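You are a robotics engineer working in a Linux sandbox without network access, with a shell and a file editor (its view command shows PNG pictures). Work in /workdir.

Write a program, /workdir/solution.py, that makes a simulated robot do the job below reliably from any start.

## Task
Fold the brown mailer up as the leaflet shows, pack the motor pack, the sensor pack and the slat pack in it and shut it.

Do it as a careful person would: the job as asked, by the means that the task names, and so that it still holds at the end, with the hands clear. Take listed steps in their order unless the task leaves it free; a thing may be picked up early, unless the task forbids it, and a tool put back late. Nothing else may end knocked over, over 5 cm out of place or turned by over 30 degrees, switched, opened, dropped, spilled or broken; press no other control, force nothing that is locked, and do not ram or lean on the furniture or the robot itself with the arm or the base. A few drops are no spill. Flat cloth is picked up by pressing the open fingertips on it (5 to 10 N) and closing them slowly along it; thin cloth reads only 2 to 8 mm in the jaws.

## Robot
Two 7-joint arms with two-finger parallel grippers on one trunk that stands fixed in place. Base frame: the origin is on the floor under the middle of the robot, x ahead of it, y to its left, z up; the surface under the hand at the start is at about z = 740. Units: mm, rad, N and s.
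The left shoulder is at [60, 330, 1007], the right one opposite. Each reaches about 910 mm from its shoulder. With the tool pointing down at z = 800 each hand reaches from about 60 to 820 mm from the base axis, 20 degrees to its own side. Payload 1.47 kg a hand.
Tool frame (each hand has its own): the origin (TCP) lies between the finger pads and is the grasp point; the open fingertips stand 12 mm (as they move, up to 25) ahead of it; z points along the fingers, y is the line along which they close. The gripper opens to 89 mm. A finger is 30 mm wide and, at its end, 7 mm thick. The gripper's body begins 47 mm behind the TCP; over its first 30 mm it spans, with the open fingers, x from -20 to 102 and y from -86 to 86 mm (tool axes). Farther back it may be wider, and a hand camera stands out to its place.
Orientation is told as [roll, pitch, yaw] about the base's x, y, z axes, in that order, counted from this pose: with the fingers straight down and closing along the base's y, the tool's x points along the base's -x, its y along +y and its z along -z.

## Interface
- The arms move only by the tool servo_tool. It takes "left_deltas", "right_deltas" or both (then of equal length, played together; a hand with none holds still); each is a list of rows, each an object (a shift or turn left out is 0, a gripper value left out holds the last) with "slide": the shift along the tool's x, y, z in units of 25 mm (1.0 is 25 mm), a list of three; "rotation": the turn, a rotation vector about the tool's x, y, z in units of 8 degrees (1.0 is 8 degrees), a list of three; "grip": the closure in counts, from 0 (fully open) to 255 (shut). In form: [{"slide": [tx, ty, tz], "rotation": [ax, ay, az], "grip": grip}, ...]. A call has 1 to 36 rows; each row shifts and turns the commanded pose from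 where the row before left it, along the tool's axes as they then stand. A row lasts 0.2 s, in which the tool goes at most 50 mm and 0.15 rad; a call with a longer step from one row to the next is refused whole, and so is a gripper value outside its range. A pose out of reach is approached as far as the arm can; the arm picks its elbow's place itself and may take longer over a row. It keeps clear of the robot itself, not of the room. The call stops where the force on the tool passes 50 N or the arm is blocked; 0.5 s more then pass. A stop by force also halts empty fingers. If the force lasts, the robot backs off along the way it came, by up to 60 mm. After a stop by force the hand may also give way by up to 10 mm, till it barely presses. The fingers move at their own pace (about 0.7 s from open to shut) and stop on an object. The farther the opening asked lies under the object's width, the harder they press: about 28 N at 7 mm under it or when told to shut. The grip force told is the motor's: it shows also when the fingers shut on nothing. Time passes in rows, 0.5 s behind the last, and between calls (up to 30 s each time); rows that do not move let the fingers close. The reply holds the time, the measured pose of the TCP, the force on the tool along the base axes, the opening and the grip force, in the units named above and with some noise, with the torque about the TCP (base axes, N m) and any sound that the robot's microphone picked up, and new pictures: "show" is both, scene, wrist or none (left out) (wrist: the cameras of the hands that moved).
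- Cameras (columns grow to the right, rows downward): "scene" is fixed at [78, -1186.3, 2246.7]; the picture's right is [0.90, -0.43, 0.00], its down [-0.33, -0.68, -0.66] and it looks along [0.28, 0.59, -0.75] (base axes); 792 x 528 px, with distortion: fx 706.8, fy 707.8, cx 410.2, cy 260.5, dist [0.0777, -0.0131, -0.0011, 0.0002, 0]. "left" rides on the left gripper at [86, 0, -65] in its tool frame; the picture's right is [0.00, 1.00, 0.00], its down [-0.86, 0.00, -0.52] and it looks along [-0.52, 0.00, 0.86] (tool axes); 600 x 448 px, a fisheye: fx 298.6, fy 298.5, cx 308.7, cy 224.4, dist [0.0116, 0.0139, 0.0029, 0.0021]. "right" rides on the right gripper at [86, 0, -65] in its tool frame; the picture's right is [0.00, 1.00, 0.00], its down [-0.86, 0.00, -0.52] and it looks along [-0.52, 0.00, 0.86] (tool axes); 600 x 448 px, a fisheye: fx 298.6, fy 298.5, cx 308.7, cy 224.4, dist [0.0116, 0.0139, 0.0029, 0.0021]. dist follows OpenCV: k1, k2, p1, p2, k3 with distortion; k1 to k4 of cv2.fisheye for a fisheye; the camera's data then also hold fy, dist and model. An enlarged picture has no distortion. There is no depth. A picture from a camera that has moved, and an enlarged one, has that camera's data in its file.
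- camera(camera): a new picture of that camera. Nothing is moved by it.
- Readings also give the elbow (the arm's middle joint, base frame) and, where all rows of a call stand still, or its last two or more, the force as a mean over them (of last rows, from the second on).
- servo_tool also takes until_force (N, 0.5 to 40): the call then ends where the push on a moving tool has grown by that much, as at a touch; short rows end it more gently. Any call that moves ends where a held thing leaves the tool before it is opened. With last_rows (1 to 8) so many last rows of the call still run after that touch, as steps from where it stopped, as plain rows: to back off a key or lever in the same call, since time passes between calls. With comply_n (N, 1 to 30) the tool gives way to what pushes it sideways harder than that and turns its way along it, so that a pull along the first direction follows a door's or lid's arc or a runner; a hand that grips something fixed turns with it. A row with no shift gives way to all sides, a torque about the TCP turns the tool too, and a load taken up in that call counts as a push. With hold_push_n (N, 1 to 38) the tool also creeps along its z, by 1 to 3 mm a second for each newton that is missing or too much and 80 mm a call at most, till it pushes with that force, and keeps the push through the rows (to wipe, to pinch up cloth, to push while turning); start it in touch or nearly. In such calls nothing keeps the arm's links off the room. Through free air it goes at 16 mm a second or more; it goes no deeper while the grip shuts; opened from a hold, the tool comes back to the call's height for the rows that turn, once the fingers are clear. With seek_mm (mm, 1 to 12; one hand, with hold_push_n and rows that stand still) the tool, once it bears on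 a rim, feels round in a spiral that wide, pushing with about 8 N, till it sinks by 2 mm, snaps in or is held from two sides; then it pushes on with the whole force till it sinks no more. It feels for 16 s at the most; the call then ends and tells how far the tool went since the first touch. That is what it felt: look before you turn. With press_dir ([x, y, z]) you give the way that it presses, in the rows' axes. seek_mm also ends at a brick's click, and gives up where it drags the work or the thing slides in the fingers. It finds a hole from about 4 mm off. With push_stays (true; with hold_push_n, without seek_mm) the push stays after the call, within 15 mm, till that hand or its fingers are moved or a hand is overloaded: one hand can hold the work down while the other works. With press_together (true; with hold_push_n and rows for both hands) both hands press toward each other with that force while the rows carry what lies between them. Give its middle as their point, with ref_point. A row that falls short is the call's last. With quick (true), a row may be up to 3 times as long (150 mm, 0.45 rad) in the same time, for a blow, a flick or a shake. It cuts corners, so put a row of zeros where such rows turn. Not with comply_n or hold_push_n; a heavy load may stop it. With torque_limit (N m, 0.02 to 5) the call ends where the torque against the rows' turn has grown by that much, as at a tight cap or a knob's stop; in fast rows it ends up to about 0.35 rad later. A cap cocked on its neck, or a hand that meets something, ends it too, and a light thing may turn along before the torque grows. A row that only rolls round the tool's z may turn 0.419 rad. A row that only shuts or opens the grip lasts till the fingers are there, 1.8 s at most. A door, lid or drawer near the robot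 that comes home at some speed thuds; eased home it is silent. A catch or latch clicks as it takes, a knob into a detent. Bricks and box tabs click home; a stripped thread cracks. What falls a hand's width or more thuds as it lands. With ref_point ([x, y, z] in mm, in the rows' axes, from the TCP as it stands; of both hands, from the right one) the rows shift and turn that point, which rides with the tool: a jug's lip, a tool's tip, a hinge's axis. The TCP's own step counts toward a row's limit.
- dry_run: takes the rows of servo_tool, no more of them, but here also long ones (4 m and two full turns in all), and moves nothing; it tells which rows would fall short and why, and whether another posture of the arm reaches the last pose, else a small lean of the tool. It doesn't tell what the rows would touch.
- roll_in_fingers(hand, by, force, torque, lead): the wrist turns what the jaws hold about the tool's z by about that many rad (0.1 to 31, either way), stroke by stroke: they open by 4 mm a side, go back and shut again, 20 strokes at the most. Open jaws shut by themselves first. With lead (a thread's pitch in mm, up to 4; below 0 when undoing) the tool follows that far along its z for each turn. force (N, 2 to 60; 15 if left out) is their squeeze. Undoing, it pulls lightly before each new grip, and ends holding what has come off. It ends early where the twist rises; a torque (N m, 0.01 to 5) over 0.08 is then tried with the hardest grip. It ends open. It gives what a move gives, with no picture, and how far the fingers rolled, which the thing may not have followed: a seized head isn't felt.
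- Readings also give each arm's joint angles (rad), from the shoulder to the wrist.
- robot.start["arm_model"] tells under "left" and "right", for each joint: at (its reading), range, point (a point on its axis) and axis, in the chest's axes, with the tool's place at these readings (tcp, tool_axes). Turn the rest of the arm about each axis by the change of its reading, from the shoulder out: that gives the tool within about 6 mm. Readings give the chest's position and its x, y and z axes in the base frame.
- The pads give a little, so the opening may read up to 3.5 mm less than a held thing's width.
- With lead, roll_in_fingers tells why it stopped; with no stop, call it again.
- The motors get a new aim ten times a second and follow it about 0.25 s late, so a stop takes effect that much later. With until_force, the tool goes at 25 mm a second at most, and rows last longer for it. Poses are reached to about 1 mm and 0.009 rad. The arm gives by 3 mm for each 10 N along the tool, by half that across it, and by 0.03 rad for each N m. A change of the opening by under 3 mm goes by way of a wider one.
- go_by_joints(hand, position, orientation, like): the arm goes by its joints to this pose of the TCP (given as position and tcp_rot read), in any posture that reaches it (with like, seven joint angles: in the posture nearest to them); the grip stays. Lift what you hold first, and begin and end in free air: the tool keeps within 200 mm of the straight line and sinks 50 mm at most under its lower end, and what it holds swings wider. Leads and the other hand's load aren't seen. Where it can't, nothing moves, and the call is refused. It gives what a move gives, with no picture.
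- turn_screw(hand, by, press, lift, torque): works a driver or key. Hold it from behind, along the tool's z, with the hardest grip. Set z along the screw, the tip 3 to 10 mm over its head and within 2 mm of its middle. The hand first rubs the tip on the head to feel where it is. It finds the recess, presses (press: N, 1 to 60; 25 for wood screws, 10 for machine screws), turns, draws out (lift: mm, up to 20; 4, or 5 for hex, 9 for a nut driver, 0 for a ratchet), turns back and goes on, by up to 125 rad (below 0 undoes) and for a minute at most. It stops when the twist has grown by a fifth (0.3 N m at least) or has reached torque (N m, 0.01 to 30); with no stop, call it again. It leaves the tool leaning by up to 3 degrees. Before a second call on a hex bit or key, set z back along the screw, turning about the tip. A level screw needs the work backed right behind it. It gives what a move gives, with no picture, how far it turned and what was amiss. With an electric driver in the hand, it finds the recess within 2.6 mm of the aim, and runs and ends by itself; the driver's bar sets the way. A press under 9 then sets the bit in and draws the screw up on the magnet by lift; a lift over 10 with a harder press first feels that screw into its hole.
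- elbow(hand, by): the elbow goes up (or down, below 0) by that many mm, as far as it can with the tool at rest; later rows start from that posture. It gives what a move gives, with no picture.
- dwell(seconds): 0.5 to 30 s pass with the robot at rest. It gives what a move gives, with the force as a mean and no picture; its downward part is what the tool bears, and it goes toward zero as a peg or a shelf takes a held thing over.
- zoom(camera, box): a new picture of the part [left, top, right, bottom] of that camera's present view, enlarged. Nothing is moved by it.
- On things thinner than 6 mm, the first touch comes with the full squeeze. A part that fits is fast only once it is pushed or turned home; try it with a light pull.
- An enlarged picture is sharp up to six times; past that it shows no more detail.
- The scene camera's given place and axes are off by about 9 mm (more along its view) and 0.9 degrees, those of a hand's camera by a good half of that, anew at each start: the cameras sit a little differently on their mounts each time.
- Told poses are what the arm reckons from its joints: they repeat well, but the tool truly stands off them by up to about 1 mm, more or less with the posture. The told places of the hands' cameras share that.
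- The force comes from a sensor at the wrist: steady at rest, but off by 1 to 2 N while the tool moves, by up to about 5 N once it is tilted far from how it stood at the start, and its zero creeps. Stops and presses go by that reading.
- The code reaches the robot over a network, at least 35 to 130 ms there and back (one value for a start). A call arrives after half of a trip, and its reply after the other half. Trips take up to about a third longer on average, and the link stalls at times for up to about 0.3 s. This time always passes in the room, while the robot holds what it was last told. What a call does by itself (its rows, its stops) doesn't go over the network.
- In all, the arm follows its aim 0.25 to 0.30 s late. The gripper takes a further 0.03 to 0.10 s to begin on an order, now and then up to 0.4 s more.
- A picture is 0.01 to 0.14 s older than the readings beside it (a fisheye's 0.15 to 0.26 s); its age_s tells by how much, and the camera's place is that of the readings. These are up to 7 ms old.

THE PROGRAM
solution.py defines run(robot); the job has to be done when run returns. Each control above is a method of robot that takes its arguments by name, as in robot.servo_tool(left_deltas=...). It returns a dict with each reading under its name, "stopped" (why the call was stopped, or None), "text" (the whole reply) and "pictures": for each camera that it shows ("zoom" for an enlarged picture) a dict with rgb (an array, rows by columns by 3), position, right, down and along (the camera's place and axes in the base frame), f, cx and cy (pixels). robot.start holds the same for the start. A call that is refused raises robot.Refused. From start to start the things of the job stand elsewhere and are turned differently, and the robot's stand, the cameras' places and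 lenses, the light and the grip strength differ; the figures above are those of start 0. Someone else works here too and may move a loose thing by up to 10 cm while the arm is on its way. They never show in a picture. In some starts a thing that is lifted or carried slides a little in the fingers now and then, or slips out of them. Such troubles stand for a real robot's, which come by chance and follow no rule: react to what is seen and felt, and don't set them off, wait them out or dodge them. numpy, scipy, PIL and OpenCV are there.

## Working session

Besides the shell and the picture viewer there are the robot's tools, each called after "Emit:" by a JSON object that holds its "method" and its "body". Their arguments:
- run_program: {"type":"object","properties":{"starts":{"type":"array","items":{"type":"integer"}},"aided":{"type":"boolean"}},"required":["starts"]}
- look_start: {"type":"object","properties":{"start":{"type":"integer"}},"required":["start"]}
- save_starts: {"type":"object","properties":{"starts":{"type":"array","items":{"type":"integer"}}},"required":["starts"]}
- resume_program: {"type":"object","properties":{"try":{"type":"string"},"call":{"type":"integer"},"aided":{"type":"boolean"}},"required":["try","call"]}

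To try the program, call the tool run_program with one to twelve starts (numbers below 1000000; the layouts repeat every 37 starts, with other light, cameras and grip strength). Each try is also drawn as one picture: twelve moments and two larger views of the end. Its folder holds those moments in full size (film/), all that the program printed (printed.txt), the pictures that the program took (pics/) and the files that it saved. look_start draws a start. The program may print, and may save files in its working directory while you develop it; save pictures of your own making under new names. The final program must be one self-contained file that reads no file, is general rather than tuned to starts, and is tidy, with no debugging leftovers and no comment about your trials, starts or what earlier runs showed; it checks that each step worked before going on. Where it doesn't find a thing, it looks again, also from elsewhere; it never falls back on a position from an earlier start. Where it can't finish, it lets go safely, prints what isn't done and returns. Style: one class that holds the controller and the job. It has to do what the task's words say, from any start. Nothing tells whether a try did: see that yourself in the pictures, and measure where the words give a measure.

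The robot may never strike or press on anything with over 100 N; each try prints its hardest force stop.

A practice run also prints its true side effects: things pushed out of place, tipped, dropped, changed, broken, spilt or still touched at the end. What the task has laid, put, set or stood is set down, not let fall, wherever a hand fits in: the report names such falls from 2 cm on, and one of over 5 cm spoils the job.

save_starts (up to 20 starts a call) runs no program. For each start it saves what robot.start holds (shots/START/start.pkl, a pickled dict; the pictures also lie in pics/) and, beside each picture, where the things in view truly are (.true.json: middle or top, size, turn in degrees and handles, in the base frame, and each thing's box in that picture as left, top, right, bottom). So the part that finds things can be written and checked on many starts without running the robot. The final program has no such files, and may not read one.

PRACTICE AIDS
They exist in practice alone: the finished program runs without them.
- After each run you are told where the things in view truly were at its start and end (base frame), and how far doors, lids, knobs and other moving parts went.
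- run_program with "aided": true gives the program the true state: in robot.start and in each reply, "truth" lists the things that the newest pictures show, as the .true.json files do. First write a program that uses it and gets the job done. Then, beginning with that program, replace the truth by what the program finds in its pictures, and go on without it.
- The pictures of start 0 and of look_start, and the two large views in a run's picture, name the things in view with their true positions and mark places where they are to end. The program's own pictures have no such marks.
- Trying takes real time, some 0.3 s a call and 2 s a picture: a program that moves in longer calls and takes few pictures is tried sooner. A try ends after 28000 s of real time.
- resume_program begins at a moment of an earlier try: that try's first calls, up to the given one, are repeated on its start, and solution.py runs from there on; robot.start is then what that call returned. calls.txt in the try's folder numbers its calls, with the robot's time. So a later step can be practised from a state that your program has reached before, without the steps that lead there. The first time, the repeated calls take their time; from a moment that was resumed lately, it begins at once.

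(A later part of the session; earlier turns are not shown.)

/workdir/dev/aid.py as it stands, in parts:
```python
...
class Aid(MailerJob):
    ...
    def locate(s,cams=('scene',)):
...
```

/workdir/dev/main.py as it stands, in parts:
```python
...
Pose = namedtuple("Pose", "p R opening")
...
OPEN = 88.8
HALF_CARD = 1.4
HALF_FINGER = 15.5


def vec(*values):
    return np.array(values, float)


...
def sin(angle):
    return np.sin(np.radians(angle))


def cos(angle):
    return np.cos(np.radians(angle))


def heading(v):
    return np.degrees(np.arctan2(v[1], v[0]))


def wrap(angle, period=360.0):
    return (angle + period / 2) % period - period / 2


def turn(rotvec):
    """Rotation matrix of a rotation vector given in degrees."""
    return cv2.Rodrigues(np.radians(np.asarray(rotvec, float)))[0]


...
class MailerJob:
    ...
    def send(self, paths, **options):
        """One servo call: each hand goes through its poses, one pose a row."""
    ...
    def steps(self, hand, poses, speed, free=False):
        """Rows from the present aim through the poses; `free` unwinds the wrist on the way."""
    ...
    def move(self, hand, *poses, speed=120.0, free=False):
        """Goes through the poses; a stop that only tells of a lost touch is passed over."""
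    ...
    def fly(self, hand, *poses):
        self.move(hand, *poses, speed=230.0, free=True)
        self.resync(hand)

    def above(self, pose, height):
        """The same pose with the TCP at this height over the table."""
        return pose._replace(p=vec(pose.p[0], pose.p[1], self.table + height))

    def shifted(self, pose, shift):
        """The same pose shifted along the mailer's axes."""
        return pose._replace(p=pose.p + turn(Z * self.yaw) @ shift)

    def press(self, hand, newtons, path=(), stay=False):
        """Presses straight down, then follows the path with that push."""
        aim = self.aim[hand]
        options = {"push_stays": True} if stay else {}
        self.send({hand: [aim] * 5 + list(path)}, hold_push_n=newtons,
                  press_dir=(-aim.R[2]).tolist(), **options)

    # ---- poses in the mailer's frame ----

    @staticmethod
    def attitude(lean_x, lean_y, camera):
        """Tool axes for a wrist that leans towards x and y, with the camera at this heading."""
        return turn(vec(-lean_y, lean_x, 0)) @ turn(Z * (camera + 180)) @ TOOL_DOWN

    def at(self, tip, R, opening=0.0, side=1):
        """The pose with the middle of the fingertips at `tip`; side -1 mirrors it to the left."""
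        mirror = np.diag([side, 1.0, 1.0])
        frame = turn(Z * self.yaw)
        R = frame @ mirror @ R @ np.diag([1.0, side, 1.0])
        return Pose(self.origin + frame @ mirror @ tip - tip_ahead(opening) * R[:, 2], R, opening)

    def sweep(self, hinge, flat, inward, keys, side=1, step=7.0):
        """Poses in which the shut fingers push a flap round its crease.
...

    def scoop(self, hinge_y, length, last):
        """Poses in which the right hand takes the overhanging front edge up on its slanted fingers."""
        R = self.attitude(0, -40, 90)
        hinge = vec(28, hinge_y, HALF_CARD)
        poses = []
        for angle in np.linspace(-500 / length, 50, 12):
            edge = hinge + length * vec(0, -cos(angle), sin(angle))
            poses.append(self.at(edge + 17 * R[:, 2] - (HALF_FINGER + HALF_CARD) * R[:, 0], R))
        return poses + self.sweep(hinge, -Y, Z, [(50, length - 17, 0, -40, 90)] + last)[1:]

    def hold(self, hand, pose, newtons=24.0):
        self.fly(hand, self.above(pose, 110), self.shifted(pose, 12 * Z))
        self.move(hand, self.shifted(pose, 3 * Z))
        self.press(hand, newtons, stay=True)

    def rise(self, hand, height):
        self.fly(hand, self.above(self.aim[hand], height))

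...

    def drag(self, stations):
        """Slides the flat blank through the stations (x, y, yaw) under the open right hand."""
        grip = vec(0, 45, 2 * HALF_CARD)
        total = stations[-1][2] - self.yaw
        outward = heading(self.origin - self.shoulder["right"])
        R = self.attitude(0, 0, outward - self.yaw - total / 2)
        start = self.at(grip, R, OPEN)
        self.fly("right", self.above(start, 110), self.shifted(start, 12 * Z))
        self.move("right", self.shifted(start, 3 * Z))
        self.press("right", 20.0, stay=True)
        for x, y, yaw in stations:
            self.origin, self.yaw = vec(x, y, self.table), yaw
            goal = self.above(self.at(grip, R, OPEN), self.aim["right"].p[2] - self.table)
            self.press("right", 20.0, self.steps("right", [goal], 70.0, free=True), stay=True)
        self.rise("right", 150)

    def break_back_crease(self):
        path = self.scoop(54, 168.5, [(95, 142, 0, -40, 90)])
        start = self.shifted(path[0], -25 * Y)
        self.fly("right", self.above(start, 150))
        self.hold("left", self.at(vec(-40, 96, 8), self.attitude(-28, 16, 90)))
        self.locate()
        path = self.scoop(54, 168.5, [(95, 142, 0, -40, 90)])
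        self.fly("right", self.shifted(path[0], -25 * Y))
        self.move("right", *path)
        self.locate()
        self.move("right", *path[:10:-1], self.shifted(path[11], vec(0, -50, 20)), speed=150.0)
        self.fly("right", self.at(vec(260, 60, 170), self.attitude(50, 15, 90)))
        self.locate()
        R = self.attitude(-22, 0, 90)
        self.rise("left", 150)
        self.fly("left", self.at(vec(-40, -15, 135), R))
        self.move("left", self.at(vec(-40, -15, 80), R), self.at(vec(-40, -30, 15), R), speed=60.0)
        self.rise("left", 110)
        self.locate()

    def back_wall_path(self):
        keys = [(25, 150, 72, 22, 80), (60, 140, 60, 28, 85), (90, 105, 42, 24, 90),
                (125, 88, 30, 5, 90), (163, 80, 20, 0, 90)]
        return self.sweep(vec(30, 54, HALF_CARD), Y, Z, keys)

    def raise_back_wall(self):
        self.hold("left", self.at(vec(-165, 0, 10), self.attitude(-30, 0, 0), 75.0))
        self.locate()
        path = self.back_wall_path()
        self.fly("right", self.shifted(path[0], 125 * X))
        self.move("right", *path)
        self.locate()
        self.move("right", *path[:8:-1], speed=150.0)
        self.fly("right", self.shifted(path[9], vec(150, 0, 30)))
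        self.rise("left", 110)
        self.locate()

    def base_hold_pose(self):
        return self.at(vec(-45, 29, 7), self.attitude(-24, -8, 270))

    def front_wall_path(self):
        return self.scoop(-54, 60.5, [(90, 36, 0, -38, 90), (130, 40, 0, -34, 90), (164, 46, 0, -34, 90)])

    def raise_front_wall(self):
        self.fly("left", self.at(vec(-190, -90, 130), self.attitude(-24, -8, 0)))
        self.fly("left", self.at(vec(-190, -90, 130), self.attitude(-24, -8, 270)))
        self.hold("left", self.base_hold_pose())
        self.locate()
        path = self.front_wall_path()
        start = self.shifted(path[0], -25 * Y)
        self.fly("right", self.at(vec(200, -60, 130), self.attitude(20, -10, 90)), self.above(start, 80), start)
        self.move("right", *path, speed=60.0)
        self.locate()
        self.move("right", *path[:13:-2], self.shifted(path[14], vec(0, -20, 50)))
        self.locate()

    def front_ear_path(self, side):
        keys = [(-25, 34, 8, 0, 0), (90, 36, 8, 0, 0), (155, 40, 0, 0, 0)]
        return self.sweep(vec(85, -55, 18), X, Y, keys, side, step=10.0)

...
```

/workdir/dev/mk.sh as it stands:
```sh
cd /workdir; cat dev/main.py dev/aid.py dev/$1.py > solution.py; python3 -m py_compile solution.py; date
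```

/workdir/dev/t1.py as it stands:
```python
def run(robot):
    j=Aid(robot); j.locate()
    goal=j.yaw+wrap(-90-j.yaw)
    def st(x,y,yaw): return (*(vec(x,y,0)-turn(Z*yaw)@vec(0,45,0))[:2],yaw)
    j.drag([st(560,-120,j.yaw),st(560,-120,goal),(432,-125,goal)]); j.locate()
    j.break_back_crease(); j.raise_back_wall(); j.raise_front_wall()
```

```bash
cd /workdir && cat dev/check.py && cat dev/lib.py
```

```text
import sys,pickle; sys.path.insert(0,'/workdir/dev')
from main import *
import lib
np.set_printoptions(precision=1,suppress=True,linewidth=200)
def mir(p): return [(-x,y) for x,y in p]
PAN={'base':(None,(0,0),(1,0),[(-88,-54),(88,-54),(88,54),(-88,54)]),
'fw':('base',(0,-54),(-1,0),[(-86,-54),(86,-54),(86,-114.5),(-86,-114.5)]),
'bw':('base',(0,54),(1,0),[(-86,54),(86,54),(86,115),(-86,115)]),
'l':('bw',(0,115.2),(1,0),[(-78,115),(78,115),(78,220),(-78,220)]),
'tf':('l',(0,219.4),(1,0),[(-72.5,219),(72.5,219),(72.5,262),(60,275),(-60,275),(-72.5,262)])}
for s,n in((1,'r'),(-1,'l')):
    f=(lambda p:p) if s>0 else mir
    ear=[(85,56.5),(135,56.5),(135,97),(111,111),(85,112)]
    PAN[n+'fe']=('fw',(85*s,0),(0,-s),f([(x,-y) for x,y in ear])); PAN[n+'be']=('bw',(85*s,0),(0,-s),f(ear))
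    PAN[n+'lw']=('l',(77.2*s,0),(0,-s),f([(77,117),(92,121),(104,128),(118,143),(129,162),(129,195),(77,212.5)]))
    PAN[n+'ow']=('base',(88.3*s,0),(0,-s),f([(88,-55.5),(150,-55.5),(150,55.5),(88,55.5)]))
    PAN[n+'wt']=(n+'ow',(149.3*s,0),(0,-s),f([(149,-51.5),(156,-51.5),(156,51.5),(149,51.5)]))
    PAN[n+'iw']=(n+'wt',(156*s,0),(0,-s),f([(156,-51.5),(217,-48.5),(217,48.5),(156,51.5)]))
def samp(poly):
    P=np.array(poly,np.float32); pts=[np.linspace(a,b,int(np.linalg.norm(a-b)/2)+2) for a,b in zip(P,np.roll(P,-1,0))]
    g=[(x,y) for x in np.arange(P[:,0].min(),P[:,0].max(),4) for y in np.arange(P[:,1].min(),P[:,1].max(),4) if cv2.pointPolygonTest(P,(float(x),float(y)),False)>0]
    q=np.vstack(pts+([np.array(g)] if g else [])); return np.c_[q,np.full(len(q),1.4)]
PTS={n:samp(v[3]) for n,v in PAN.items()}
def cloud(ang):
    T={};out={}
    for n,(par,pv,ax,_) in PAN.items():
        R,t=T.get(par,(np.eye(3),np.zeros(3))); Q=turn(vec(*ax,0)*ang.get(n,0)); pv=vec(*pv,1.4)
        T[n]=(R@Q,t+R@(pv-Q@pv)); out[n]=PTS[n]@T[n][0].T+T[n][1]
    return out
def boxes(w):
    a=tip_ahead(w); B=[('body',(-20,-54,-100),(32,54,-47)),('body2',(-36,-52,-150),(38,52,-100)),('wrist',(-42,-42,-290),(42,42,-150)),('box',(-58,-18,-126),(-33,18,-81)),('cam',(77,-15,-101),(114,15,-64)),('stalk',(38,-6,-128),(80,6,-92))]
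    for s in(1,-1):
        def b(n,x,y0,y1,z0,z1): B.append((n,(-x,min(s*y0,s*y1),z0),(x,max(s*y0,s*y1),z1)))
        b('pad',15.5,w/2,w/2+6,a-40,a); b('pad',8,w/2,w/2+13.5,a-40,a-9); b('knuckle',14,w/2+2,w/2+24,a-58,a-42); b('link',7,w/2+15,58+w*0.315,a-72-w*.2,a-57)
    return B
def dist(pose,P,skip=('pad',)):
    L=(P-pose.p)@pose.R; best=(1e9,'')
    for n,lo,hi in boxes(pose.opening):
        if n in skip: continue
        d=np.maximum(np.array(lo)-L,L-np.array(hi)); d=(np.linalg.norm(np.maximum(d,0),axis=1)+np.minimum(d.max(1),0)).min()
        best=min(best,(d,n))
    return best
def gp(pose,skip=()):
    g=np.stack(np.meshgrid(*[np.linspace(0,1,5)]*3),-1).reshape(-1,3)
    return np.vstack([np.array(lo)+g*(np.array(hi)-lo) for n,lo,hi in boxes(pose.opening) if n not in skip])@pose.R.T+pose.p
ARMS={h:lib.Arm(lib.ARM,h) for h in('left','right')}
def ik(h,pose):
    a=ARMS[h]; sg=-1 if h=='left' else 1
    w=pose.p-247*pose.R[:,2]-a.pt[0]; q=vec(sg*np.arctan2(w[1],w[0]),0.3,0,1.8,0,0.9,0)
    for k in range(60):
        p0,Q,P,A=a.fk(q); e=np.r_[(pose.p-p0)/300,pose.R[:,2]-Q[:,2]]
        J=np.r_[np.cross(A,p0-P).T/300,np.cross(A,Q[:,2]).T]; J[:,2]*=0.3
        d=J.T@np.linalg.solve(J@J.T+1e-3*np.eye(6),e); d[2]*=.3; q+=d*min(1,.3/(abs(d).max()+1e-9)); q[3]=max(q[3],.45)
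    Q=a.fk(q)[1]; x=Q.T@pose.R[:,0]; q[6]=wrap(q[6]+sg*np.arctan2(x[1],x[0]),2*np.pi)
    return q,np.linalg.norm(e)*300
class Fake: start=pickle.load(open('/workdir/shots/31/start.pkl','rb'))
def job(x=432,y=-125,yaw=-90):
    j=MailerJob(Fake); j.origin=vec(x,y,740); j.yaw=yaw; j.table=740.; return j
def report(j,h,pose,ang,other=None,tag='',touch=()):
    C={n:j.origin+P@turn(Z*j.yaw).T for n,P in cloud(ang).items()}
    ds=sorted((*dist(pose,P,('pad',) if n in touch else ()),n) for n,P in C.items())[:2]
    q,e=ik(h,pose)
    print(tag,' '.join('%s-%s %.0f'%(b,n,d) for d,b,n in ds),'| tab %.0f'%(gp(pose,('pad',))[:,2].min()-740),'| oth %.0f %s'%dist(pose,gp(other),()) if other else '','| q4-7',q[3:],'ERR %.0f'%e if e>2 else '')
import numpy as np, cv2, pickle
from scipy.spatial.transform import Rotation as Rot
np.set_printoptions(precision=1,suppress=True,linewidth=200)
R0=np.diag([-1.,1.,-1.])
def rx(d): return Rot.from_euler('x',d,degrees=True).as_matrix()
def ry(d): return Rot.from_euler('y',d,degrees=True).as_matrix()
def rz(d): return Rot.from_euler('z',d,degrees=True).as_matrix()
def V(*a): return np.array(a,float)
def unit(v): v=np.asarray(v,float); return v/np.linalg.norm(v)
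def axes(z,x):
    z=unit(z); x=np.asarray(x,float); x=unit(x-z*(x@z)); return np.c_[x,np.cross(z,x),z]
ARM={'arm_model': {'left': {'at': [0.93742, -0.39183, -0.47997, 2.05024, -0.18064, 1.4467, -2.62637], 'range': [[-3.05433, 3.05433], [-2.02458, 2.05949], [-3.05433, 3.05433], [-0.05236, 3.15905], [-3.05433, 3.05433], [-1.65806, 3.10669], [-3.05433, 3.05433]], 'point': [[60.0, 330.0, 0.0], [60.0, 330.0, 0.0], [-6.2, 420.2, 270.8], [38.8, 399.9, 288.6], [350.1, 240.8, 321.2], [350.1, 240.8, 321.2], [416.3, 203.8, 224.0]], 'axis': [[0.0, 0.0, -1.0], [0.806, 0.5919, 0.0], [0.2261, -0.3079, -0.9242], [0.4623, 0.869, -0.1764], [-0.865, 0.4857, 0.1257], [0.4898, 0.8718, 0.0019], [0.0008, -0.0026, 1.0]], 'slides': [False, False, False, False, False, False, False], 'tcp': [416.2, 204.2, 74.2], 'tool_axes': [[-1.0, -0.0033, 0.0008], [-0.0033, 1.0, 0.0026], [-0.0008, 0.0026, -1.0]]}, 'right': {'at': [1.4399, -0.41888, -0.86097, 2.07589, -0.31974, 1.35699, -2.44608], 'range': [[-3.05433, 3.05433], [-2.02458, 2.05949], [-3.05433, 3.05433], [-0.05236, 3.15905], [-3.05433, 3.05433], [-1.65806, 3.10669], [-3.05433, 3.05433]], 'point': [[60.0, -330.0, 0.0], [60.0, -330.0, 0.0], [44.4, -448.2, 267.7], [88.0, -422.4, 281.6], [373.0, -217.2, 281.6], [373.0, -217.2, 281.6], [431.5, -168.4, 184.7]], 'axis': [[0.0, 0.0, 1.0], [-0.9914, 0.1305, 0.0], [-0.0531, -0.4033, 0.9135], [-0.5557, 0.772, 0.3086], [0.7518, 0.6251, -0.21], [-0.6391, 0.7691, 0.0012], [0.0009, 0.0024, -1.0]], 'slides': [False, False, False, False, False, False, False], 'tcp': [431.7, -168.1, 34.9], 'tool_axes': [[-1.0, 0.0022, -0.0009], [0.0021, 1.0, 0.0024], [0.0009, 0.0024, -1.0]]}}, 'chest position': [-0.1, -0.0, 1007.0]}
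def rod(a,t):
    K=np.array([[0,-a[2],a[1]],[a[2],0,-a[0]],[-a[1],a[0],0]]); return np.eye(3)+np.sin(t)*K+(1-np.cos(t))*K@K
def logR(R): return cv2.Rodrigues(R)[0].ravel()
class Arm:
    def __init__(s,start,h):
        m=start['arm_model'][h]; o=np.array(start['chest position'],float)
        s.at=np.array(m['at']); s.lim=np.array(m['range']); s.pt=np.array(m['point'])+o; s.ax=np.array([unit(a) for a in m['axis']])
        s.p=np.array(m['tcp'])+o; s.R=np.array(m['tool_axes']).T
    def fk(s,q):
        R=np.eye(3); t=np.zeros(3); P=[];A=[]
        for i in range(7):
            P.append(R@s.pt[i]+t); A.append(R@s.ax[i])
            Q=rod(s.ax[i],q[i]-s.at[i]); t=t+R@(s.pt[i]-Q@s.pt[i]); R=R@Q
        return R@s.p+t,R@s.R,np.array(P),np.array(A)
    def ik(s,p,R,q=None,n=60):
        q=s.at.copy() if q is None else np.array(q,float)
        p0,Q,P,A=s.fk(q); x=Q.T@rod(unit(np.cross(R[:,2],Q[:,2])+1e-9),np.arccos(np.clip(R[:,2]@Q[:,2],-1,1)))@R[:,0]
        q[6]+=np.arctan2(x[1],x[0])*np.sign(A[6]@Q[:,2])
        for k in range(n):
            p0,Q,P,A=s.fk(q); e=np.r_[(p-p0)/300,logR(R@Q.T)]
            J=np.r_[np.cross(A,p0-P).T/300,A.T]
            Ji=J.T@np.linalg.inv(J@J.T+1e-3*np.eye(6))
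            z=np.zeros(7); z[2]=-0.3*q[2]*(k<n-8)
            d=Ji@e+z-Ji@J@z; d*=min(1,0.3/(np.abs(d).max()+1e-9)); q+=d
            q[:6]=np.clip(q[:6],s.lim[:6,0],s.lim[:6,1]); q[3]=max(q[3],0.5)
        q[6]=(q[6]+np.pi)%(2*np.pi)-np.pi
        return q,np.linalg.norm(e)*300
class Ctl:
    def __init__(s,robot):
        s.arm={h:Arm(robot.start if 'arm_model' in robot.start else ARM,h) for h in('left','right')}
        s.r=robot; s.last=robot.start; s.cmd={h:s.pose(h) for h in('left','right')}
    def pose(s,h):
        return np.array(s.last[h+'_position'],float), Rot.from_euler('xyz',s.last[h+'_tcp_rot']).as_matrix()@R0
    def force(s,h): return np.array(s.last[h+'_ft_force'],float)
    def play(s,paths,**kw):
        n=max(len(p) for p in paths.values())
        for i in range(0,n,36):
            a={}
            for h,path in paths.items():
                p,R=s.cmd[h]; rows=[]
                for k in range(i,min(n,i+36)):
                    q,Q,g=path[min(k,len(path)-1)]
                    row={'slide':(R.T@(q-p)/25).tolist(),'rotation':(np.degrees(Rot.from_matrix(R.T@Q).as_rotvec())/8).tolist()}
                    if g is not None: row['grip']=int(g)
                    rows.append(row); p,R=q,Q
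                a[h+'_deltas']=rows; s.cmd[h]=(p,R)
            s.last=s.r.servo_tool(**a,**kw)
            if s.last['stopped'] or 'out of reach' in s.last['text']:
                print('STOP',s.last['stopped'],[l for l in s.last['text'].split('\n') if 'out of reach' in l])
                for h in paths: s.cmd[h]=s.pose(h)
                return False
        return True
    def line(s,a,b,g=None,step=40,ang=8):
        (p,R),(q,Q)=a,b
        w=Rot.from_matrix(R.T@Q).as_rotvec()
        n=max(1,int(np.ceil(max(np.linalg.norm(q-p)/step,np.degrees(np.linalg.norm(w))/ang))))
        return [(p+(q-p)*k/n,R@Rot.from_rotvec(w*k/n).as_matrix(),g) for k in range(1,n+1)]
    def go(s,h,p=None,R=None,g=None,step=40,**kw):
        p=s.cmd[h][0] if p is None else np.asarray(p,float); R=s.cmd[h][1] if R is None else R
        return s.play({h:s.line(s.cmd[h],(p,R),g,step)},**kw)
    def fly(s,h,p,R,g=None):
        a=s.arm[h]; q0=np.array(s.last[h+'_joint angles']); q1,e=a.ik(p,R)
        if e>2 or abs(q1[6])>2.95: print('IK',h,q1,e)
        p0,Q=s.cmd[h]
        sw=np.cross(Q[:,2],R[:,2]); an=np.arctan2(np.linalg.norm(sw),Q[:,2]@R[:,2]); sw=unit(sw+1e-12)
        x=(rod(sw,an)@Q).T@R[:,0]; tw=np.arctan2(x[1],x[0])
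        want=(q1[6]-q0[6])*np.sign(a.ax[6]@a.R[:,2]); tw+=2*np.pi*np.round((want-tw)/2/np.pi)
        n=int(np.ceil(max(np.linalg.norm(p-p0)/45,np.hypot(an,tw)/0.145,1)))
        return s.play({h:[(p0+(p-p0)*k/n,rod(sw,an*k/n)@Q@rod((0,0,1),tw*k/n),g) for k in range(1,n+1)]})
    def rep(s,h,tag=''):
        p,R=s.pose(h); q,Q=s.cmd[h]
        print(tag,h,'t',s.last['clock'],'p',p,'err',p-q,'aerr',np.degrees(Rot.from_matrix(R@Q.T).as_rotvec()),'F',s.force(h),'open',s.last[h+'_opening'])
    def truth(s,cams=()):
        T={}
        for t in s.last.get('truth',[]): T[t['name'].replace('brown mailer ','')]=t
        for c in cams:
            for t in s.r.camera(camera=c).get('truth',[]): T[t['name'].replace('brown mailer ','')]=t
        return T
    def angles(s,cams=('scene',),tag=''):
        T=s.truth(cams); m=T.get('brown mailer',{})
        print(tag,m.get('centre'),m.get('yaw'),m.get('tilt'),' '.join(''.join(w[0] for w in n.split())+'=%.0f'%t['now'] for n,t in sorted(T.items()) if 'now' in t))
        return T
    def frame(s,C,yaw): s.C=V(C[0],C[1],740); s.M=rz(yaw)
    def tip(s,t,z,x,ahead=25):
        R=s.M@axes(z,x); return s.C+s.M@np.asarray(t,float)-ahead*R[:,2],R
    def to(s,h,t,z,x,g=None,**kw): return s.go(h,*s.tip(t,z,x),g=g,**kw)
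    def sync(s,h): s.cmd[h]=s.pose(h)
    def press(s,h,d,f,n=5,path=None,**kw):
        ok=s.play({h:path or [(*s.cmd[h],None)]*n},hold_push_n=f,press_dir=(s.cmd[h][1].T@s.M@unit(d)).tolist(),**kw); return ok
    def where(s,h):
        p,R=s.pose(h); return s.M.T@(p+25*R[:,2]-s.C)
    def say(s,h,tag=''):
        extra=[l for l in s.last['text'].split('\n') if not l.startswith(('clock','left_','right_','chest')) and 'joints allow' not in l]
        print(tag,h,'t',s.last['clock'],'tip',s.where(h),'err',s.M.T@(s.pose(h)[0]-s.cmd[h][0]),'F',s.M.T@s.force(h),'open',s.last[h+'_opening'],'j7 %.1f'%s.last[h+'_joint angles'][6],'elb %.0f'%s.last[h+'_elbow'][2],extra or '')
def sind(a): return np.sin(np.radians(a))
def cosd(a): return np.cos(np.radians(a))
import builtins
def print(*a):
    with open('log.txt','a') as f: builtins.print(*a,file=f)
def variant(robot):
    K=np.array([[415.8,204.4,1081.2],[471.5,181.9,978.5],[414.3,206.9,1066.2],[445.6,243.1,1080.6],[456.9,210.9,987.2]])
    return int(np.argmin(np.linalg.norm(K-robot.start['left_position'],axis=1)))
```

Emit:
{"method": "run_program", "body": {"starts": [28,1], "aided": true}}

```text
start 28: the program crashed; ended at 24 s after 11 calls; force stops 0; side effects: none; picture: runs/011_start28/film.png
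truly, at the start (base frame, mm): brown mailer middle [608.0, -97.0, 741.0], turned 76.0 degrees; motor pack middle [452.0, 167.0, 753.0], turned -77.0 degrees; brown mailer inside top [604.0, -96.0, 743.0], turned 76.0 degrees; sensor pack middle [462.0, 261.0, 750.0], turned -6.0 degrees; slat pack middle [434.0, 355.0, 750.0], turned -115.0 degrees; brown mailer lid middle [445.0, -57.0, 741.0], turned to -0.0 degrees (shut 90.0, open 0.0); brown mailer back wall middle [526.0, -77.0, 741.0], turned to -0.0 degrees (shut 90.0, open 0.0); brown mailer left lid wing middle [421.0, -153.0, 741.0], turned to 0.0 degrees (shut 90.0, open 0.0); brown mailer tuck flap middle [368.0, -38.0, 741.0], turned to -0.0 degrees (shut 90.0, open 0.0); brown mailer left back ear middle [501.0, -183.0, 741.0], turned to 0.0 degrees (shut 90.0, open 0.0); brown mailer right lid wing middle [469.0, 40.0, 741.0], turned to 0.0 degrees (shut 90.0, open 0.0); brown mailer right back ear middle [553.0, 28.0, 741.0], turned to 0.0 degrees (shut 90.0, open 0.0); brown mailer left outer wall middle [579.0, -213.0, 741.0], turned to -0.0 degrees (shut 90.0, open 0.0); brown mailer left wall top middle [571.0, -245.0, 741.0], turned to 0.0 degrees (shut 90.0, open 0.0); brown mailer right outer wall middle [636.0, 19.0, 741.0], turned to -0.0 degrees (shut 90.0, open 0.0); brown mailer left inner wall middle [563.0, -278.0, 741.0], turned to 0.0 degrees (shut 90.0, open 0.0)
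truly, at the end (base frame, mm): brown mailer middle [537.0, -123.0, 742.0], turned 71.0 degrees; motor pack middle [452.0, 167.0, 753.0], turned -77.0 degrees; brown mailer inside top [533.0, -122.0, 743.0], turned 71.0 degrees; sensor pack middle [462.0, 261.0, 750.0], turned -6.0 degrees; slat pack middle [434.0, 355.0, 750.0], turned -115.0 degrees; brown mailer front wall middle [617.0, -150.0, 742.0], turned to 0.2 degrees (shut 90.0, open 0.0); brown mailer right front ear middle [651.0, -47.0, 742.0], turned to 0.3 degrees (shut 90.0, open 0.0); brown mailer left front ear middle [581.0, -253.0, 742.0], turned to 0.3 degrees (shut 90.0, open 0.0); brown mailer right outer wall middle [575.0, -11.0, 742.0], turned to 0.5 degrees (shut 90.0, open 0.0); brown mailer left outer wall middle [499.0, -236.0, 742.0], turned to 0.8 degrees (shut 90.0, open 0.0); brown mailer right wall top middle [586.0, 21.0, 742.0], turned to -0.2 degrees (shut 90.0, open 0.0); brown mailer back wall middle [457.0, -96.0, 741.0], turned to -0.0 degrees (shut 90.0, open 0.0); brown mailer left wall top middle [488.0, -268.0, 742.0], turned to 0.0 degrees (shut 90.0, open 0.0); brown mailer right inner wall middle [597.0, 53.0, 742.0], turned to -0.1 degrees (shut 90.0, open 0.0); brown mailer right back ear middle [493.0, 6.0, 742.0], turned to 0.8 degrees (shut 90.0, open 0.0); brown mailer left back ear middle [424.0, -200.0, 742.0], turned to 1.3 degrees (shut 90.0, open 0.0)
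truly, parts that move: brown mailer lid turns from 90 (shut) to 0 (open) degrees: -0 at the start, -0 to 0.1 on the way, 0.1 at the end; brown mailer back wall turns from 90 (shut) to 0 (open) degrees: -0 at the start, -0 to -0 on the way, -0 at the end; brown mailer left lid wing turns from 90 (shut) to 0 (open) degrees: 0 at the start, 0 to 0.4 on the way, 0.4 at the end; brown mailer tuck flap turns from 90 (shut) to 0 (open) degrees: -0 at the start, -0 to -0 on the way, -0 at the end; brown mailer left back ear turns from 90 (shut) to 0 (open) degrees: 0 at the start, 0 to 1.3 on the way, 1.3 at the end; brown mailer right lid wing turns from 90 (shut) to 0 (open) degrees: 0 at the start, 0 to 0.5 on the way, 0.5 at the end; brown mailer right back ear turns from 90 (shut) to 0 (open) degrees: 0 at the start, 0 to 0.8 on the way, 0.8 at the end; brown mailer left outer wall turns from 90 (shut) to 0 (open) degrees: -0 at the start, -0 to 0.8 on the way, 0.8 at the end
Traceback (most recent call last):
  File "solution.py", line 340, in run
    j.break_back_crease(); j.raise_back_wall(); j.raise_front_wall()
    ~~~~~~~~~~~~~~~~~~~^^
  File "solution.py", line 236, in break_back_crease
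    self.fly("right", self.above(start, 150))
    ~~~~~~~~^^^^^^^^^^^^^^^^^^^^^^^^^^^^^^^^^
  File "solution.py", line 150, in fly
    self.move(hand, *poses, speed=230.0, free=True)
    ~~~~~~~~~^^^^^^^^^^^^^^^^^^^^^^^^^^^^^^^^^^^^^^
  File "solution.py", line 147, in move
    raise RuntimeError(f"the {hand} hand was stopped: {trouble}")
RuntimeError: the right hand was stopped: out of reach

start 1: the program crashed; ended at 20 s after 10 calls; force stops 0; side effects: none; picture: runs/011_start1/film.png
truly, at the start (base frame, mm): brown mailer middle [561.0, -71.0, 741.0], turned -60.0 degrees; motor pack middle [426.0, 152.0, 753.0], turned -71.0 degrees; brown mailer inside top [564.0, -69.0, 743.0], turned -60.0 degrees; sensor pack middle [464.0, 261.0, 750.0], turned 106.0 degrees; slat pack middle [423.0, 347.0, 750.0], turned 142.0 degrees; brown mailer front wall middle [488.0, -113.0, 741.0], turned to 0.0 degrees (shut 90.0, open 0.0); brown mailer left front ear middle [434.0, -18.0, 741.0], turned to -0.0 degrees (shut 90.0, open 0.0); brown mailer right front ear middle [543.0, -206.0, 741.0], turned to -0.0 degrees (shut 90.0, open 0.0); brown mailer left outer wall middle [501.0, 32.0, 741.0], turned to -0.0 degrees (shut 90.0, open 0.0); brown mailer right outer wall middle [620.0, -173.0, 741.0], turned to -0.0 degrees (shut 90.0, open 0.0); brown mailer left wall top middle [484.0, 62.0, 741.0], turned to 0.0 degrees (shut 90.0, open 0.0); brown mailer back wall middle [634.0, -28.0, 741.0], turned to -0.0 degrees (shut 90.0, open 0.0); brown mailer right wall top middle [638.0, -203.0, 741.0], turned to 0.0 degrees (shut 90.0, open 0.0); brown mailer left inner wall middle [467.0, 90.0, 741.0], turned to 0.0 degrees (shut 90.0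, open 0.0); brown mailer left back ear middle [578.0, 65.0, 741.0], turned to 0.0 degrees (shut 90.0, open 0.0); brown mailer right inner wall middle [654.0, -231.0, 741.0], turned to 0.0 degrees (shut 90.0, open 0.0)
truly, at the end (base frame, mm): brown mailer middle [461.0, -138.0, 741.0], turned -59.0 degrees; motor pack middle [426.0, 152.0, 753.0], turned -71.0 degrees; brown mailer inside top [464.0, -136.0, 743.0], turned -59.0 degrees; sensor pack middle [464.0, 261.0, 750.0], turned 106.0 degrees; slat pack middle [423.0, 347.0, 750.0], turned 142.0 degrees; brown mailer front wall middle [388.0, -181.0, 742.0], turned to 0.4 degrees (shut 90.0, open 0.0); brown mailer right front ear middle [445.0, -274.0, 742.0], turned to 0.6 degrees (shut 90.0, open 0.0); brown mailer left front ear middle [333.0, -88.0, 742.0], turned to 0.6 degrees (shut 90.0, open 0.0); brown mailer right outer wall middle [522.0, -240.0, 742.0], turned to 0.1 degrees (shut 90.0, open 0.0); brown mailer right wall top middle [539.0, -269.0, 742.0], turned to -0.0 degrees (shut 90.0, open 0.0); brown mailer left outer wall middle [399.0, -36.0, 742.0], turned to 0.2 degrees (shut 90.0, open 0.0); brown mailer right inner wall middle [556.0, -297.0, 742.0], turned to -0.0 degrees (shut 90.0, open 0.0); brown mailer left wall top middle [382.0, -7.0, 742.0], turned to -0.0 degrees (shut 90.0, open 0.0); brown mailer back wall middle [533.0, -94.0, 742.0], turned to 0.1 degrees (shut 90.0, open 0.0); brown mailer right back ear middle [588.0, -188.0, 742.0], turned to 0.7 degrees (shut 90.0, open 0.0); brown mailer left inner wall middle [365.0, 22.0, 742.0], turned to -0.1 degrees (shut 90.0, open 0.0)
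truly, parts that move: brown mailer front wall turns from 90 (shut) to 0 (open) degrees: 0 at the start, 0 to 0.4 on the way, 0.4 at the end; brown mailer left front ear turns from 90 (shut) to 0 (open) degrees: -0 at the start, -0 to 0.6 on the way, 0.6 at the end; brown mailer right front ear turns from 90 (shut) to 0 (open) degrees: -0 at the start, -0 to 0.6 on the way, 0.6 at the end; brown mailer left outer wall turns from 90 (shut) to 0 (open) degrees: -0 at the start, -0 to 0.4 on the way, 0.2 at the end; brown mailer right outer wall turns from 90 (shut) to 0 (open) degrees: -0 at the start, -0 to 0.3 on the way, 0.1 at the end; brown mailer left wall top turns from 90 (shut) to 0 (open) degrees: 0 at the start, -0.1 to 0 on the way, -0 at the end; brown mailer back wall turns from 90 (shut) to 0 (open) degrees: -0 at the start, -0 to 0.1 on the way, 0.1 at the end; brown mailer right wall top turns from 90 (shut) to 0 (open) degrees: 0 at the start, 0 to 0 on the way, -0 at the end
Traceback (most recent call last):
  File "solution.py", line 340, in run
    j.break_back_crease(); j.raise_back_wall(); j.raise_front_wall()
    ~~~~~~~~~~~~~~~~~~~^^
  File "solution.py", line 236, in break_back_crease
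    self.fly("right", self.above(start, 150))
    ~~~~~~~~^^^^^^^^^^^^^^^^^^^^^^^^^^^^^^^^^
  File "solution.py", line 150, in fly
    self.move(hand, *poses, speed=230.0, free=True)
    ~~~~~~~~~^^^^^^^^^^^^^^^^^^^^^^^^^^^^^^^^^^^^^^
  File "solution.py", line 147, in move
    raise RuntimeError(f"the {hand} hand was stopped: {trouble}")
RuntimeError: the right hand was stopped: out of reach
```

View /workdir/start0/pics/000_scene.png

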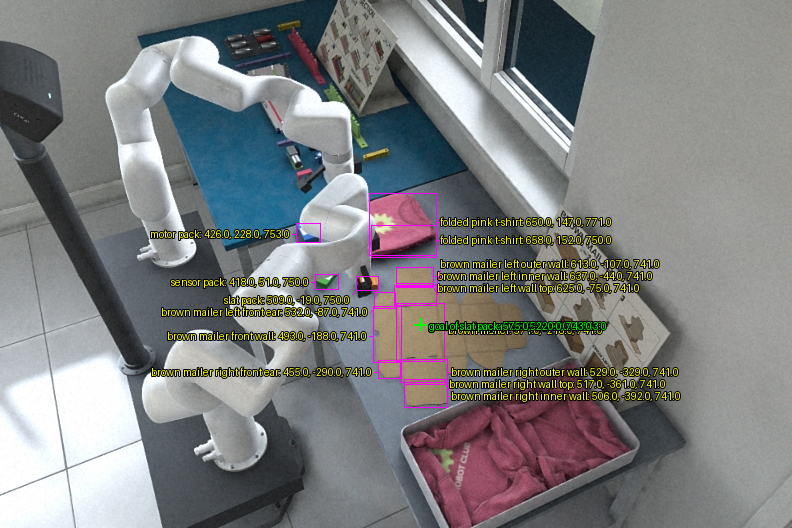

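```bash
cd /workdir && for d in runs/011_*; do echo $d; cat $d/log.txt; cat $d/calls.txt | cut -c1-200; done
```

```text
runs/011_start1
run 0.0 [561.0, -71.0, 741.0] -60.0 0 
  drag r 7.2 e [ 0.6  3.  -3.8] F [-0.3 -6.1 20.1] o 89.5 q5-7 [ 0.3  0.8 -0.4] elb 1183 
  drag r 10.3 e [-2.4  5.6 -5.3] F [-2.7  3.2 16.9] o 91.5 q5-7 [ 0.3  0.7 -0.5] elb 1220 
  drag r 12.7 e [ 1.2 -1.1 -5.5] F [-4.2  1.5 13.9] o 91.5 q5-7 [ 0.4  0.7 -0.1] elb 1217 
  drag r 15.6 e [ 2.   2.1 -4.8] F [-0.9  5.  14. ] o 91.5 q5-7 [ 0.4  0.5 -0. ] elb 1250 
run 17.1 [461.0, -138.0, 741.0] -59.0 0 
  break_back_crease r 19.7 e [-3.5 11.4  0.5] F [ 0.2 -0.3  0.1] o 0.0 q5-7 [-1.3  0.5  0.4] elb 1155 ['right hand out of reach, approached as far as the arm can: row 8 (row 8: joint 4 at its end (1 is at the shoulder); short by 11.0 mm and 0.052 rad)']
1 0.1 s camera
2 4.7 s servo_tool
3 5.6 s servo_tool
4 7.2 s servo_tool
5 10.3 s servo_tool
6 12.7 s servo_tool
7 15.6 s servo_tool
8 17.1 s servo_tool
9 17.2 s camera
10 19.7 s servo_tool
runs/011_start28
run 0.0 [608.0, -97.0, 741.0] 76.0 0 
  drag r 5.3 e [ 1.4 -1.2 -3.5] F [-4.8  5.4 20.2] o 89.1 q5-7 [ 0.   0.7 -1.4] elb 1218 
  drag r 7.5 e [ 6.8 -0.4 -1.9] F [ 4.5  2.  17.1] o 90.8 q5-7 [ 0.   0.6 -1.5] elb 1227 
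  drag r 13.3 e [  3.7   0.5 -22.3] F [-1.1 -0.9 17.8] o 91.5 q5-7 [0.5 0.7 1.1] elb 1203 
  drag r 16.1 e [ 0.1  3.2 -0.3] F [ 0.4  4.6 19.4] o 91.5 q5-7 [0.5 0.5 1.1] elb 1240 
  drag r 17.1 e [   1.9   -4.7 -139.1] F [ 2.4 -2.8  9.5] o 91.1 q5-7 [0.5 0.6 1.2] elb 1251 ['stopped in row 3 (right hand): the held thing left the tool; the commanded pose is now the measured one']
run 18.5 [537.0, -123.0, 742.0] 71.0 0 lbe=1
  break_back_crease r 24.0 e [-13.5  56.8  -0.9] F [ 0.4  0.3 -0.2] o 22.8 q5-7 [ 0.4  2.  -1.5] elb 1058 ['right hand out of reach, approached as far as the arm can: row 24 (row 24: the arm is stretched; short by 6.0 mm and 0.087 rad)']
1 0.1 s camera
2 2.9 s servo_tool
3 3.7 s servo_tool
4 5.3 s servo_tool
5 7.5 s servo_tool
6 13.3 s servo_tool
7 16.1 s servo_tool
8 17.1 s servo_tool
9 18.5 s servo_tool
10 18.6 s camera
11 24.0 s servo_tool
```

View /workdir/runs/011_start28/film.png

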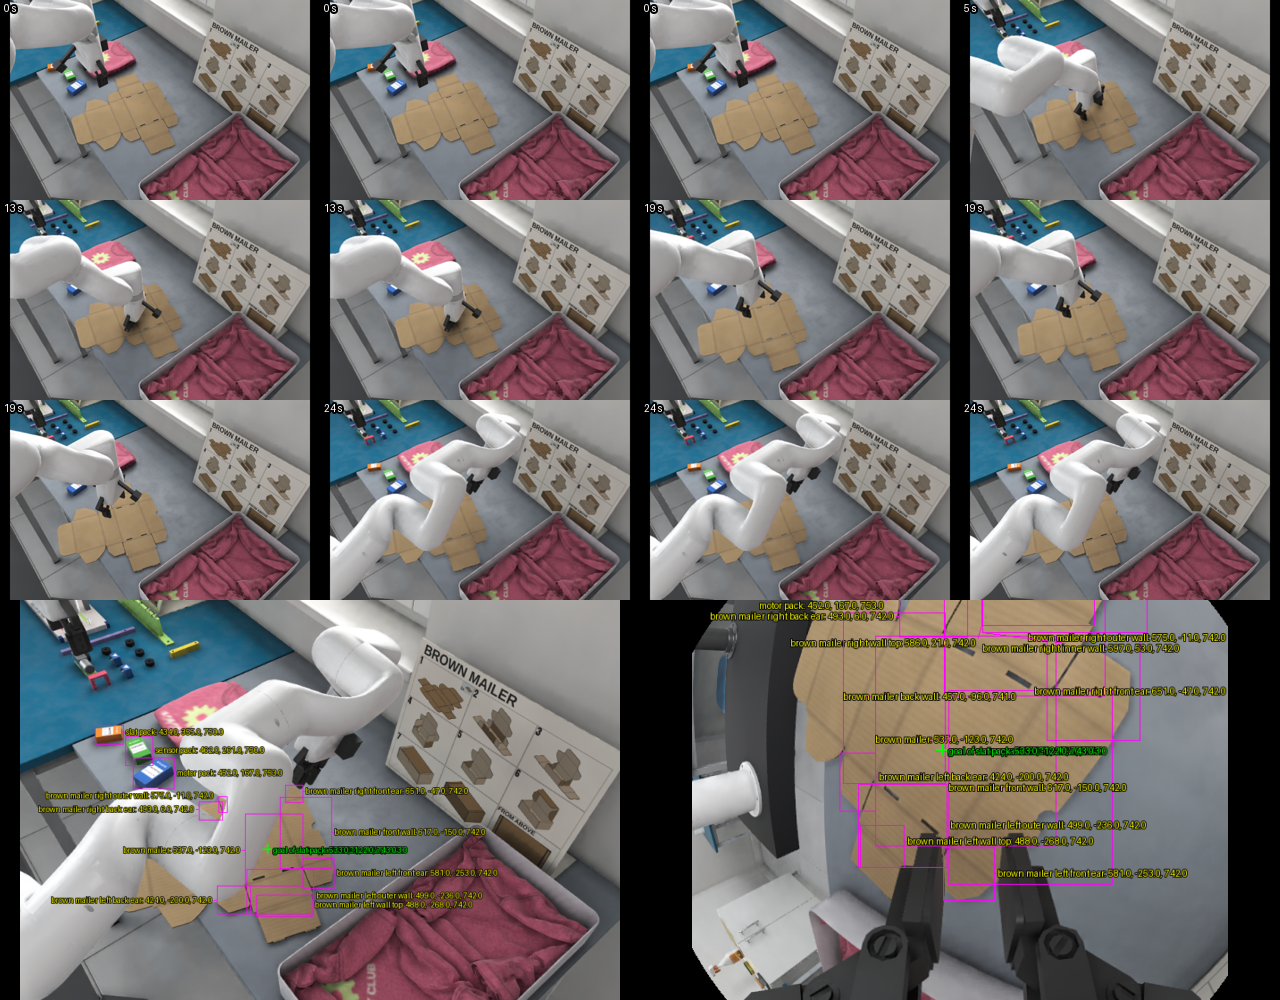

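```bash
cd /workdir && python3 - <<'E'
import re
s=open('dev/main.py').read()
a=s.index('    def drag(self'); b=s.index('    def break_back_crease')
s=s[:a]+'''    def drag(self, stations):
        """Slides the flat blank through the stations (x, y, yaw of its pivot) under the right hand.

        The open fingers press on a side wall's crease, where they have enough leverage to turn it.
        """
        pivot = self.origin + turn(Z * self.yaw) @ PIVOT
        track = [vec(pivot[0], pivot[1], self.yaw)]
        for station in stations:
            track += list(np.linspace(track[-1], station, int(abs(station[2] - track[-1][2]) / 5) + 2)[1:])
        plans = []
        for side in (1, -1):
            for camera in (0, 180):
                path, wrist = [], None
                for x, y, yaw in track:
                    R = turn(Z * yaw) @ self.attitude(0, 0, camera)
                    p = vec(x, y, self.table + 16) + turn(Z * yaw) @ (88 * side * X - PIVOT)
                    outward = (p - self.shoulder["right"])[:2]
                    now = wrap(yaw + camera - heading(outward))
                    if abs(now) > 160 or not 260 < np.linalg.norm(outward) < 690:
                        break
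                    path.append(Pose(p, R, OPEN))
                plans.append(path)
        path = max(plans, key=len)
        self.hold("right", path[0], 18.0)
        rows = self.steps("right", [self.above(pose, self.aim["right"].p[2] - self.table) for pose in path], 80.0)
        while rows:
            height = self.aim["right"].p[2] - self.table
            self.press("right", 18.0, [self.above(pose, height) for pose in rows[:36]])
            rows = rows[36:]
        self.rise("right", 150)

'''+s[b:]
a=s.index('    def press(self'); b=s.index('    # ---- poses in the')
s=s[:a]+'''    def press(self, hand, newtons, rows):
        """Presses straight down through the rows and goes on pressing afterwards."""
        self.send({hand: rows}, hold_push_n=newtons, press_dir=(-self.aim[hand].R[2]).tolist(), push_stays=True)

'''+s[b:]
s=s.replace('self.press(hand, newtons, stay=True)','self.press(hand, newtons, [self.aim[hand]] * 5)')
s=s.replace('HALF_FINGER = 15.5\n','HALF_FINGER = 15.5\nPIVOT = np.array([0.0, 45.0, 0.0])\n')
a=s.index('    def scoop(self'); b=s.index('    def hold(self')
s=s[:a]+'''    def scoop(self, hinge_y, length, last):
        """Poses in which the left hand takes the overhanging front edge up on its slanted fingers."""
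        R = self.attitude(0, -40, 90)
        hinge = vec(-28, hinge_y, HALF_CARD)
        poses = []
        for angle in np.linspace(-500 / length, 50, 12):
            edge = hinge + length * vec(0, -cos(angle), sin(angle))
            poses.append(self.at(edge + 17 * R[:, 2] - (HALF_FINGER + HALF_CARD) * R[:, 0], R))
        return poses + self.sweep(hinge, -Y, Z, [(50, length - 17, 0, -40, 90)] + last)[1:]

'''+s[b:]
a=s.index('    def break_back_crease'); b=s.index('    def back_wall_path')
s=s[:a]+'''    def break_back_crease(self):
        self.hold("right", self.at(vec(40, 96, 8), self.attitude(28, 16, 90)))
        self.locate()
        path = self.scoop(54, 168.5, [(95, 142, 0, -40, 90)])
        start = self.shifted(path[0], -25 * Y)
        self.fly("left", self.above(start, 150), start)
        self.move("left", *path)
        self.locate()
        self.move("left", *path[:10:-1], self.shifted(path[11], vec(0, -50, 20)), speed=150.0)
        self.fly("left", self.at(vec(-200, -60, 190), self.attitude(-30, 0, 30)))
        self.locate()
        R = self.attitude(22, 0, 90)
        self.rise("right", 150)
        self.fly("right", self.at(vec(40, -15, 135), R))
        self.move("right", self.at(vec(40, -15, 80), R), self.at(vec(40, -30, 15), R), speed=60.0)
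        self.rise("right", 110)
        self.locate()

'''+s[b:]
s=s.replace('''        self.fly("right", self.shifted(path[0], 125 * X))
''','''        self.fly("right", self.at(vec(200, 30, 130), self.attitude(45, 10, 90)), self.shifted(path[0], 125 * X))
''')
s=s.replace("self.at(vec(-45, 29, 7), self.attitude(-24, -8, 270))","self.at(vec(45, 29, 7), self.attitude(24, -10, 270))")
a=s.index('    def raise_front_wall'); b=s.index('    def front_ear_path')
s=s[:a]+'''    def raise_front_wall(self):
        self.fly("right", self.at(vec(250, -30, 170), self.attitude(10, 0, 90)))
        self.fly("right", self.at(vec(190, -70, 170), self.attitude(24, -10, 270)))
        self.hold("right", self.base_hold_pose())
        self.locate()
        path = self.front_wall_path()
        start = self.shifted(path[0], -25 * Y)
        self.fly("left", self.at(vec(-165, -140, 110), self.attitude(0, -40, 90)), self.above(start, 80), start)
        self.move("left", *path, speed=60.0)
        self.locate()
        self.move("left", *path[:13:-2], self.shifted(path[14], vec(0, -20, 50)))
        self.locate()

'''+s[b:]
open('dev/main.py','w').write(s)
open('dev/t1.py','w').write('''def run(robot):
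    j=Aid(robot); j.locate()
    for k in range(4):
        goal=j.yaw+wrap(-90-j.yaw)
        if abs(goal-j.yaw)<3 and np.linalg.norm(j.origin[:2]-(432,-125))<6: break
        j.drag(([(560,-120,j.yaw),(560,-120,goal)] if abs(goal-j.yaw)>15 else [])+[(477,-125,goal)]); j.locate()
    j.break_back_crease(); j.raise_back_wall(); j.raise_front_wall()
''')
E
sh dev/mk.sh t1
```

```text
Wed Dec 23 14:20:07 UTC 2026
```

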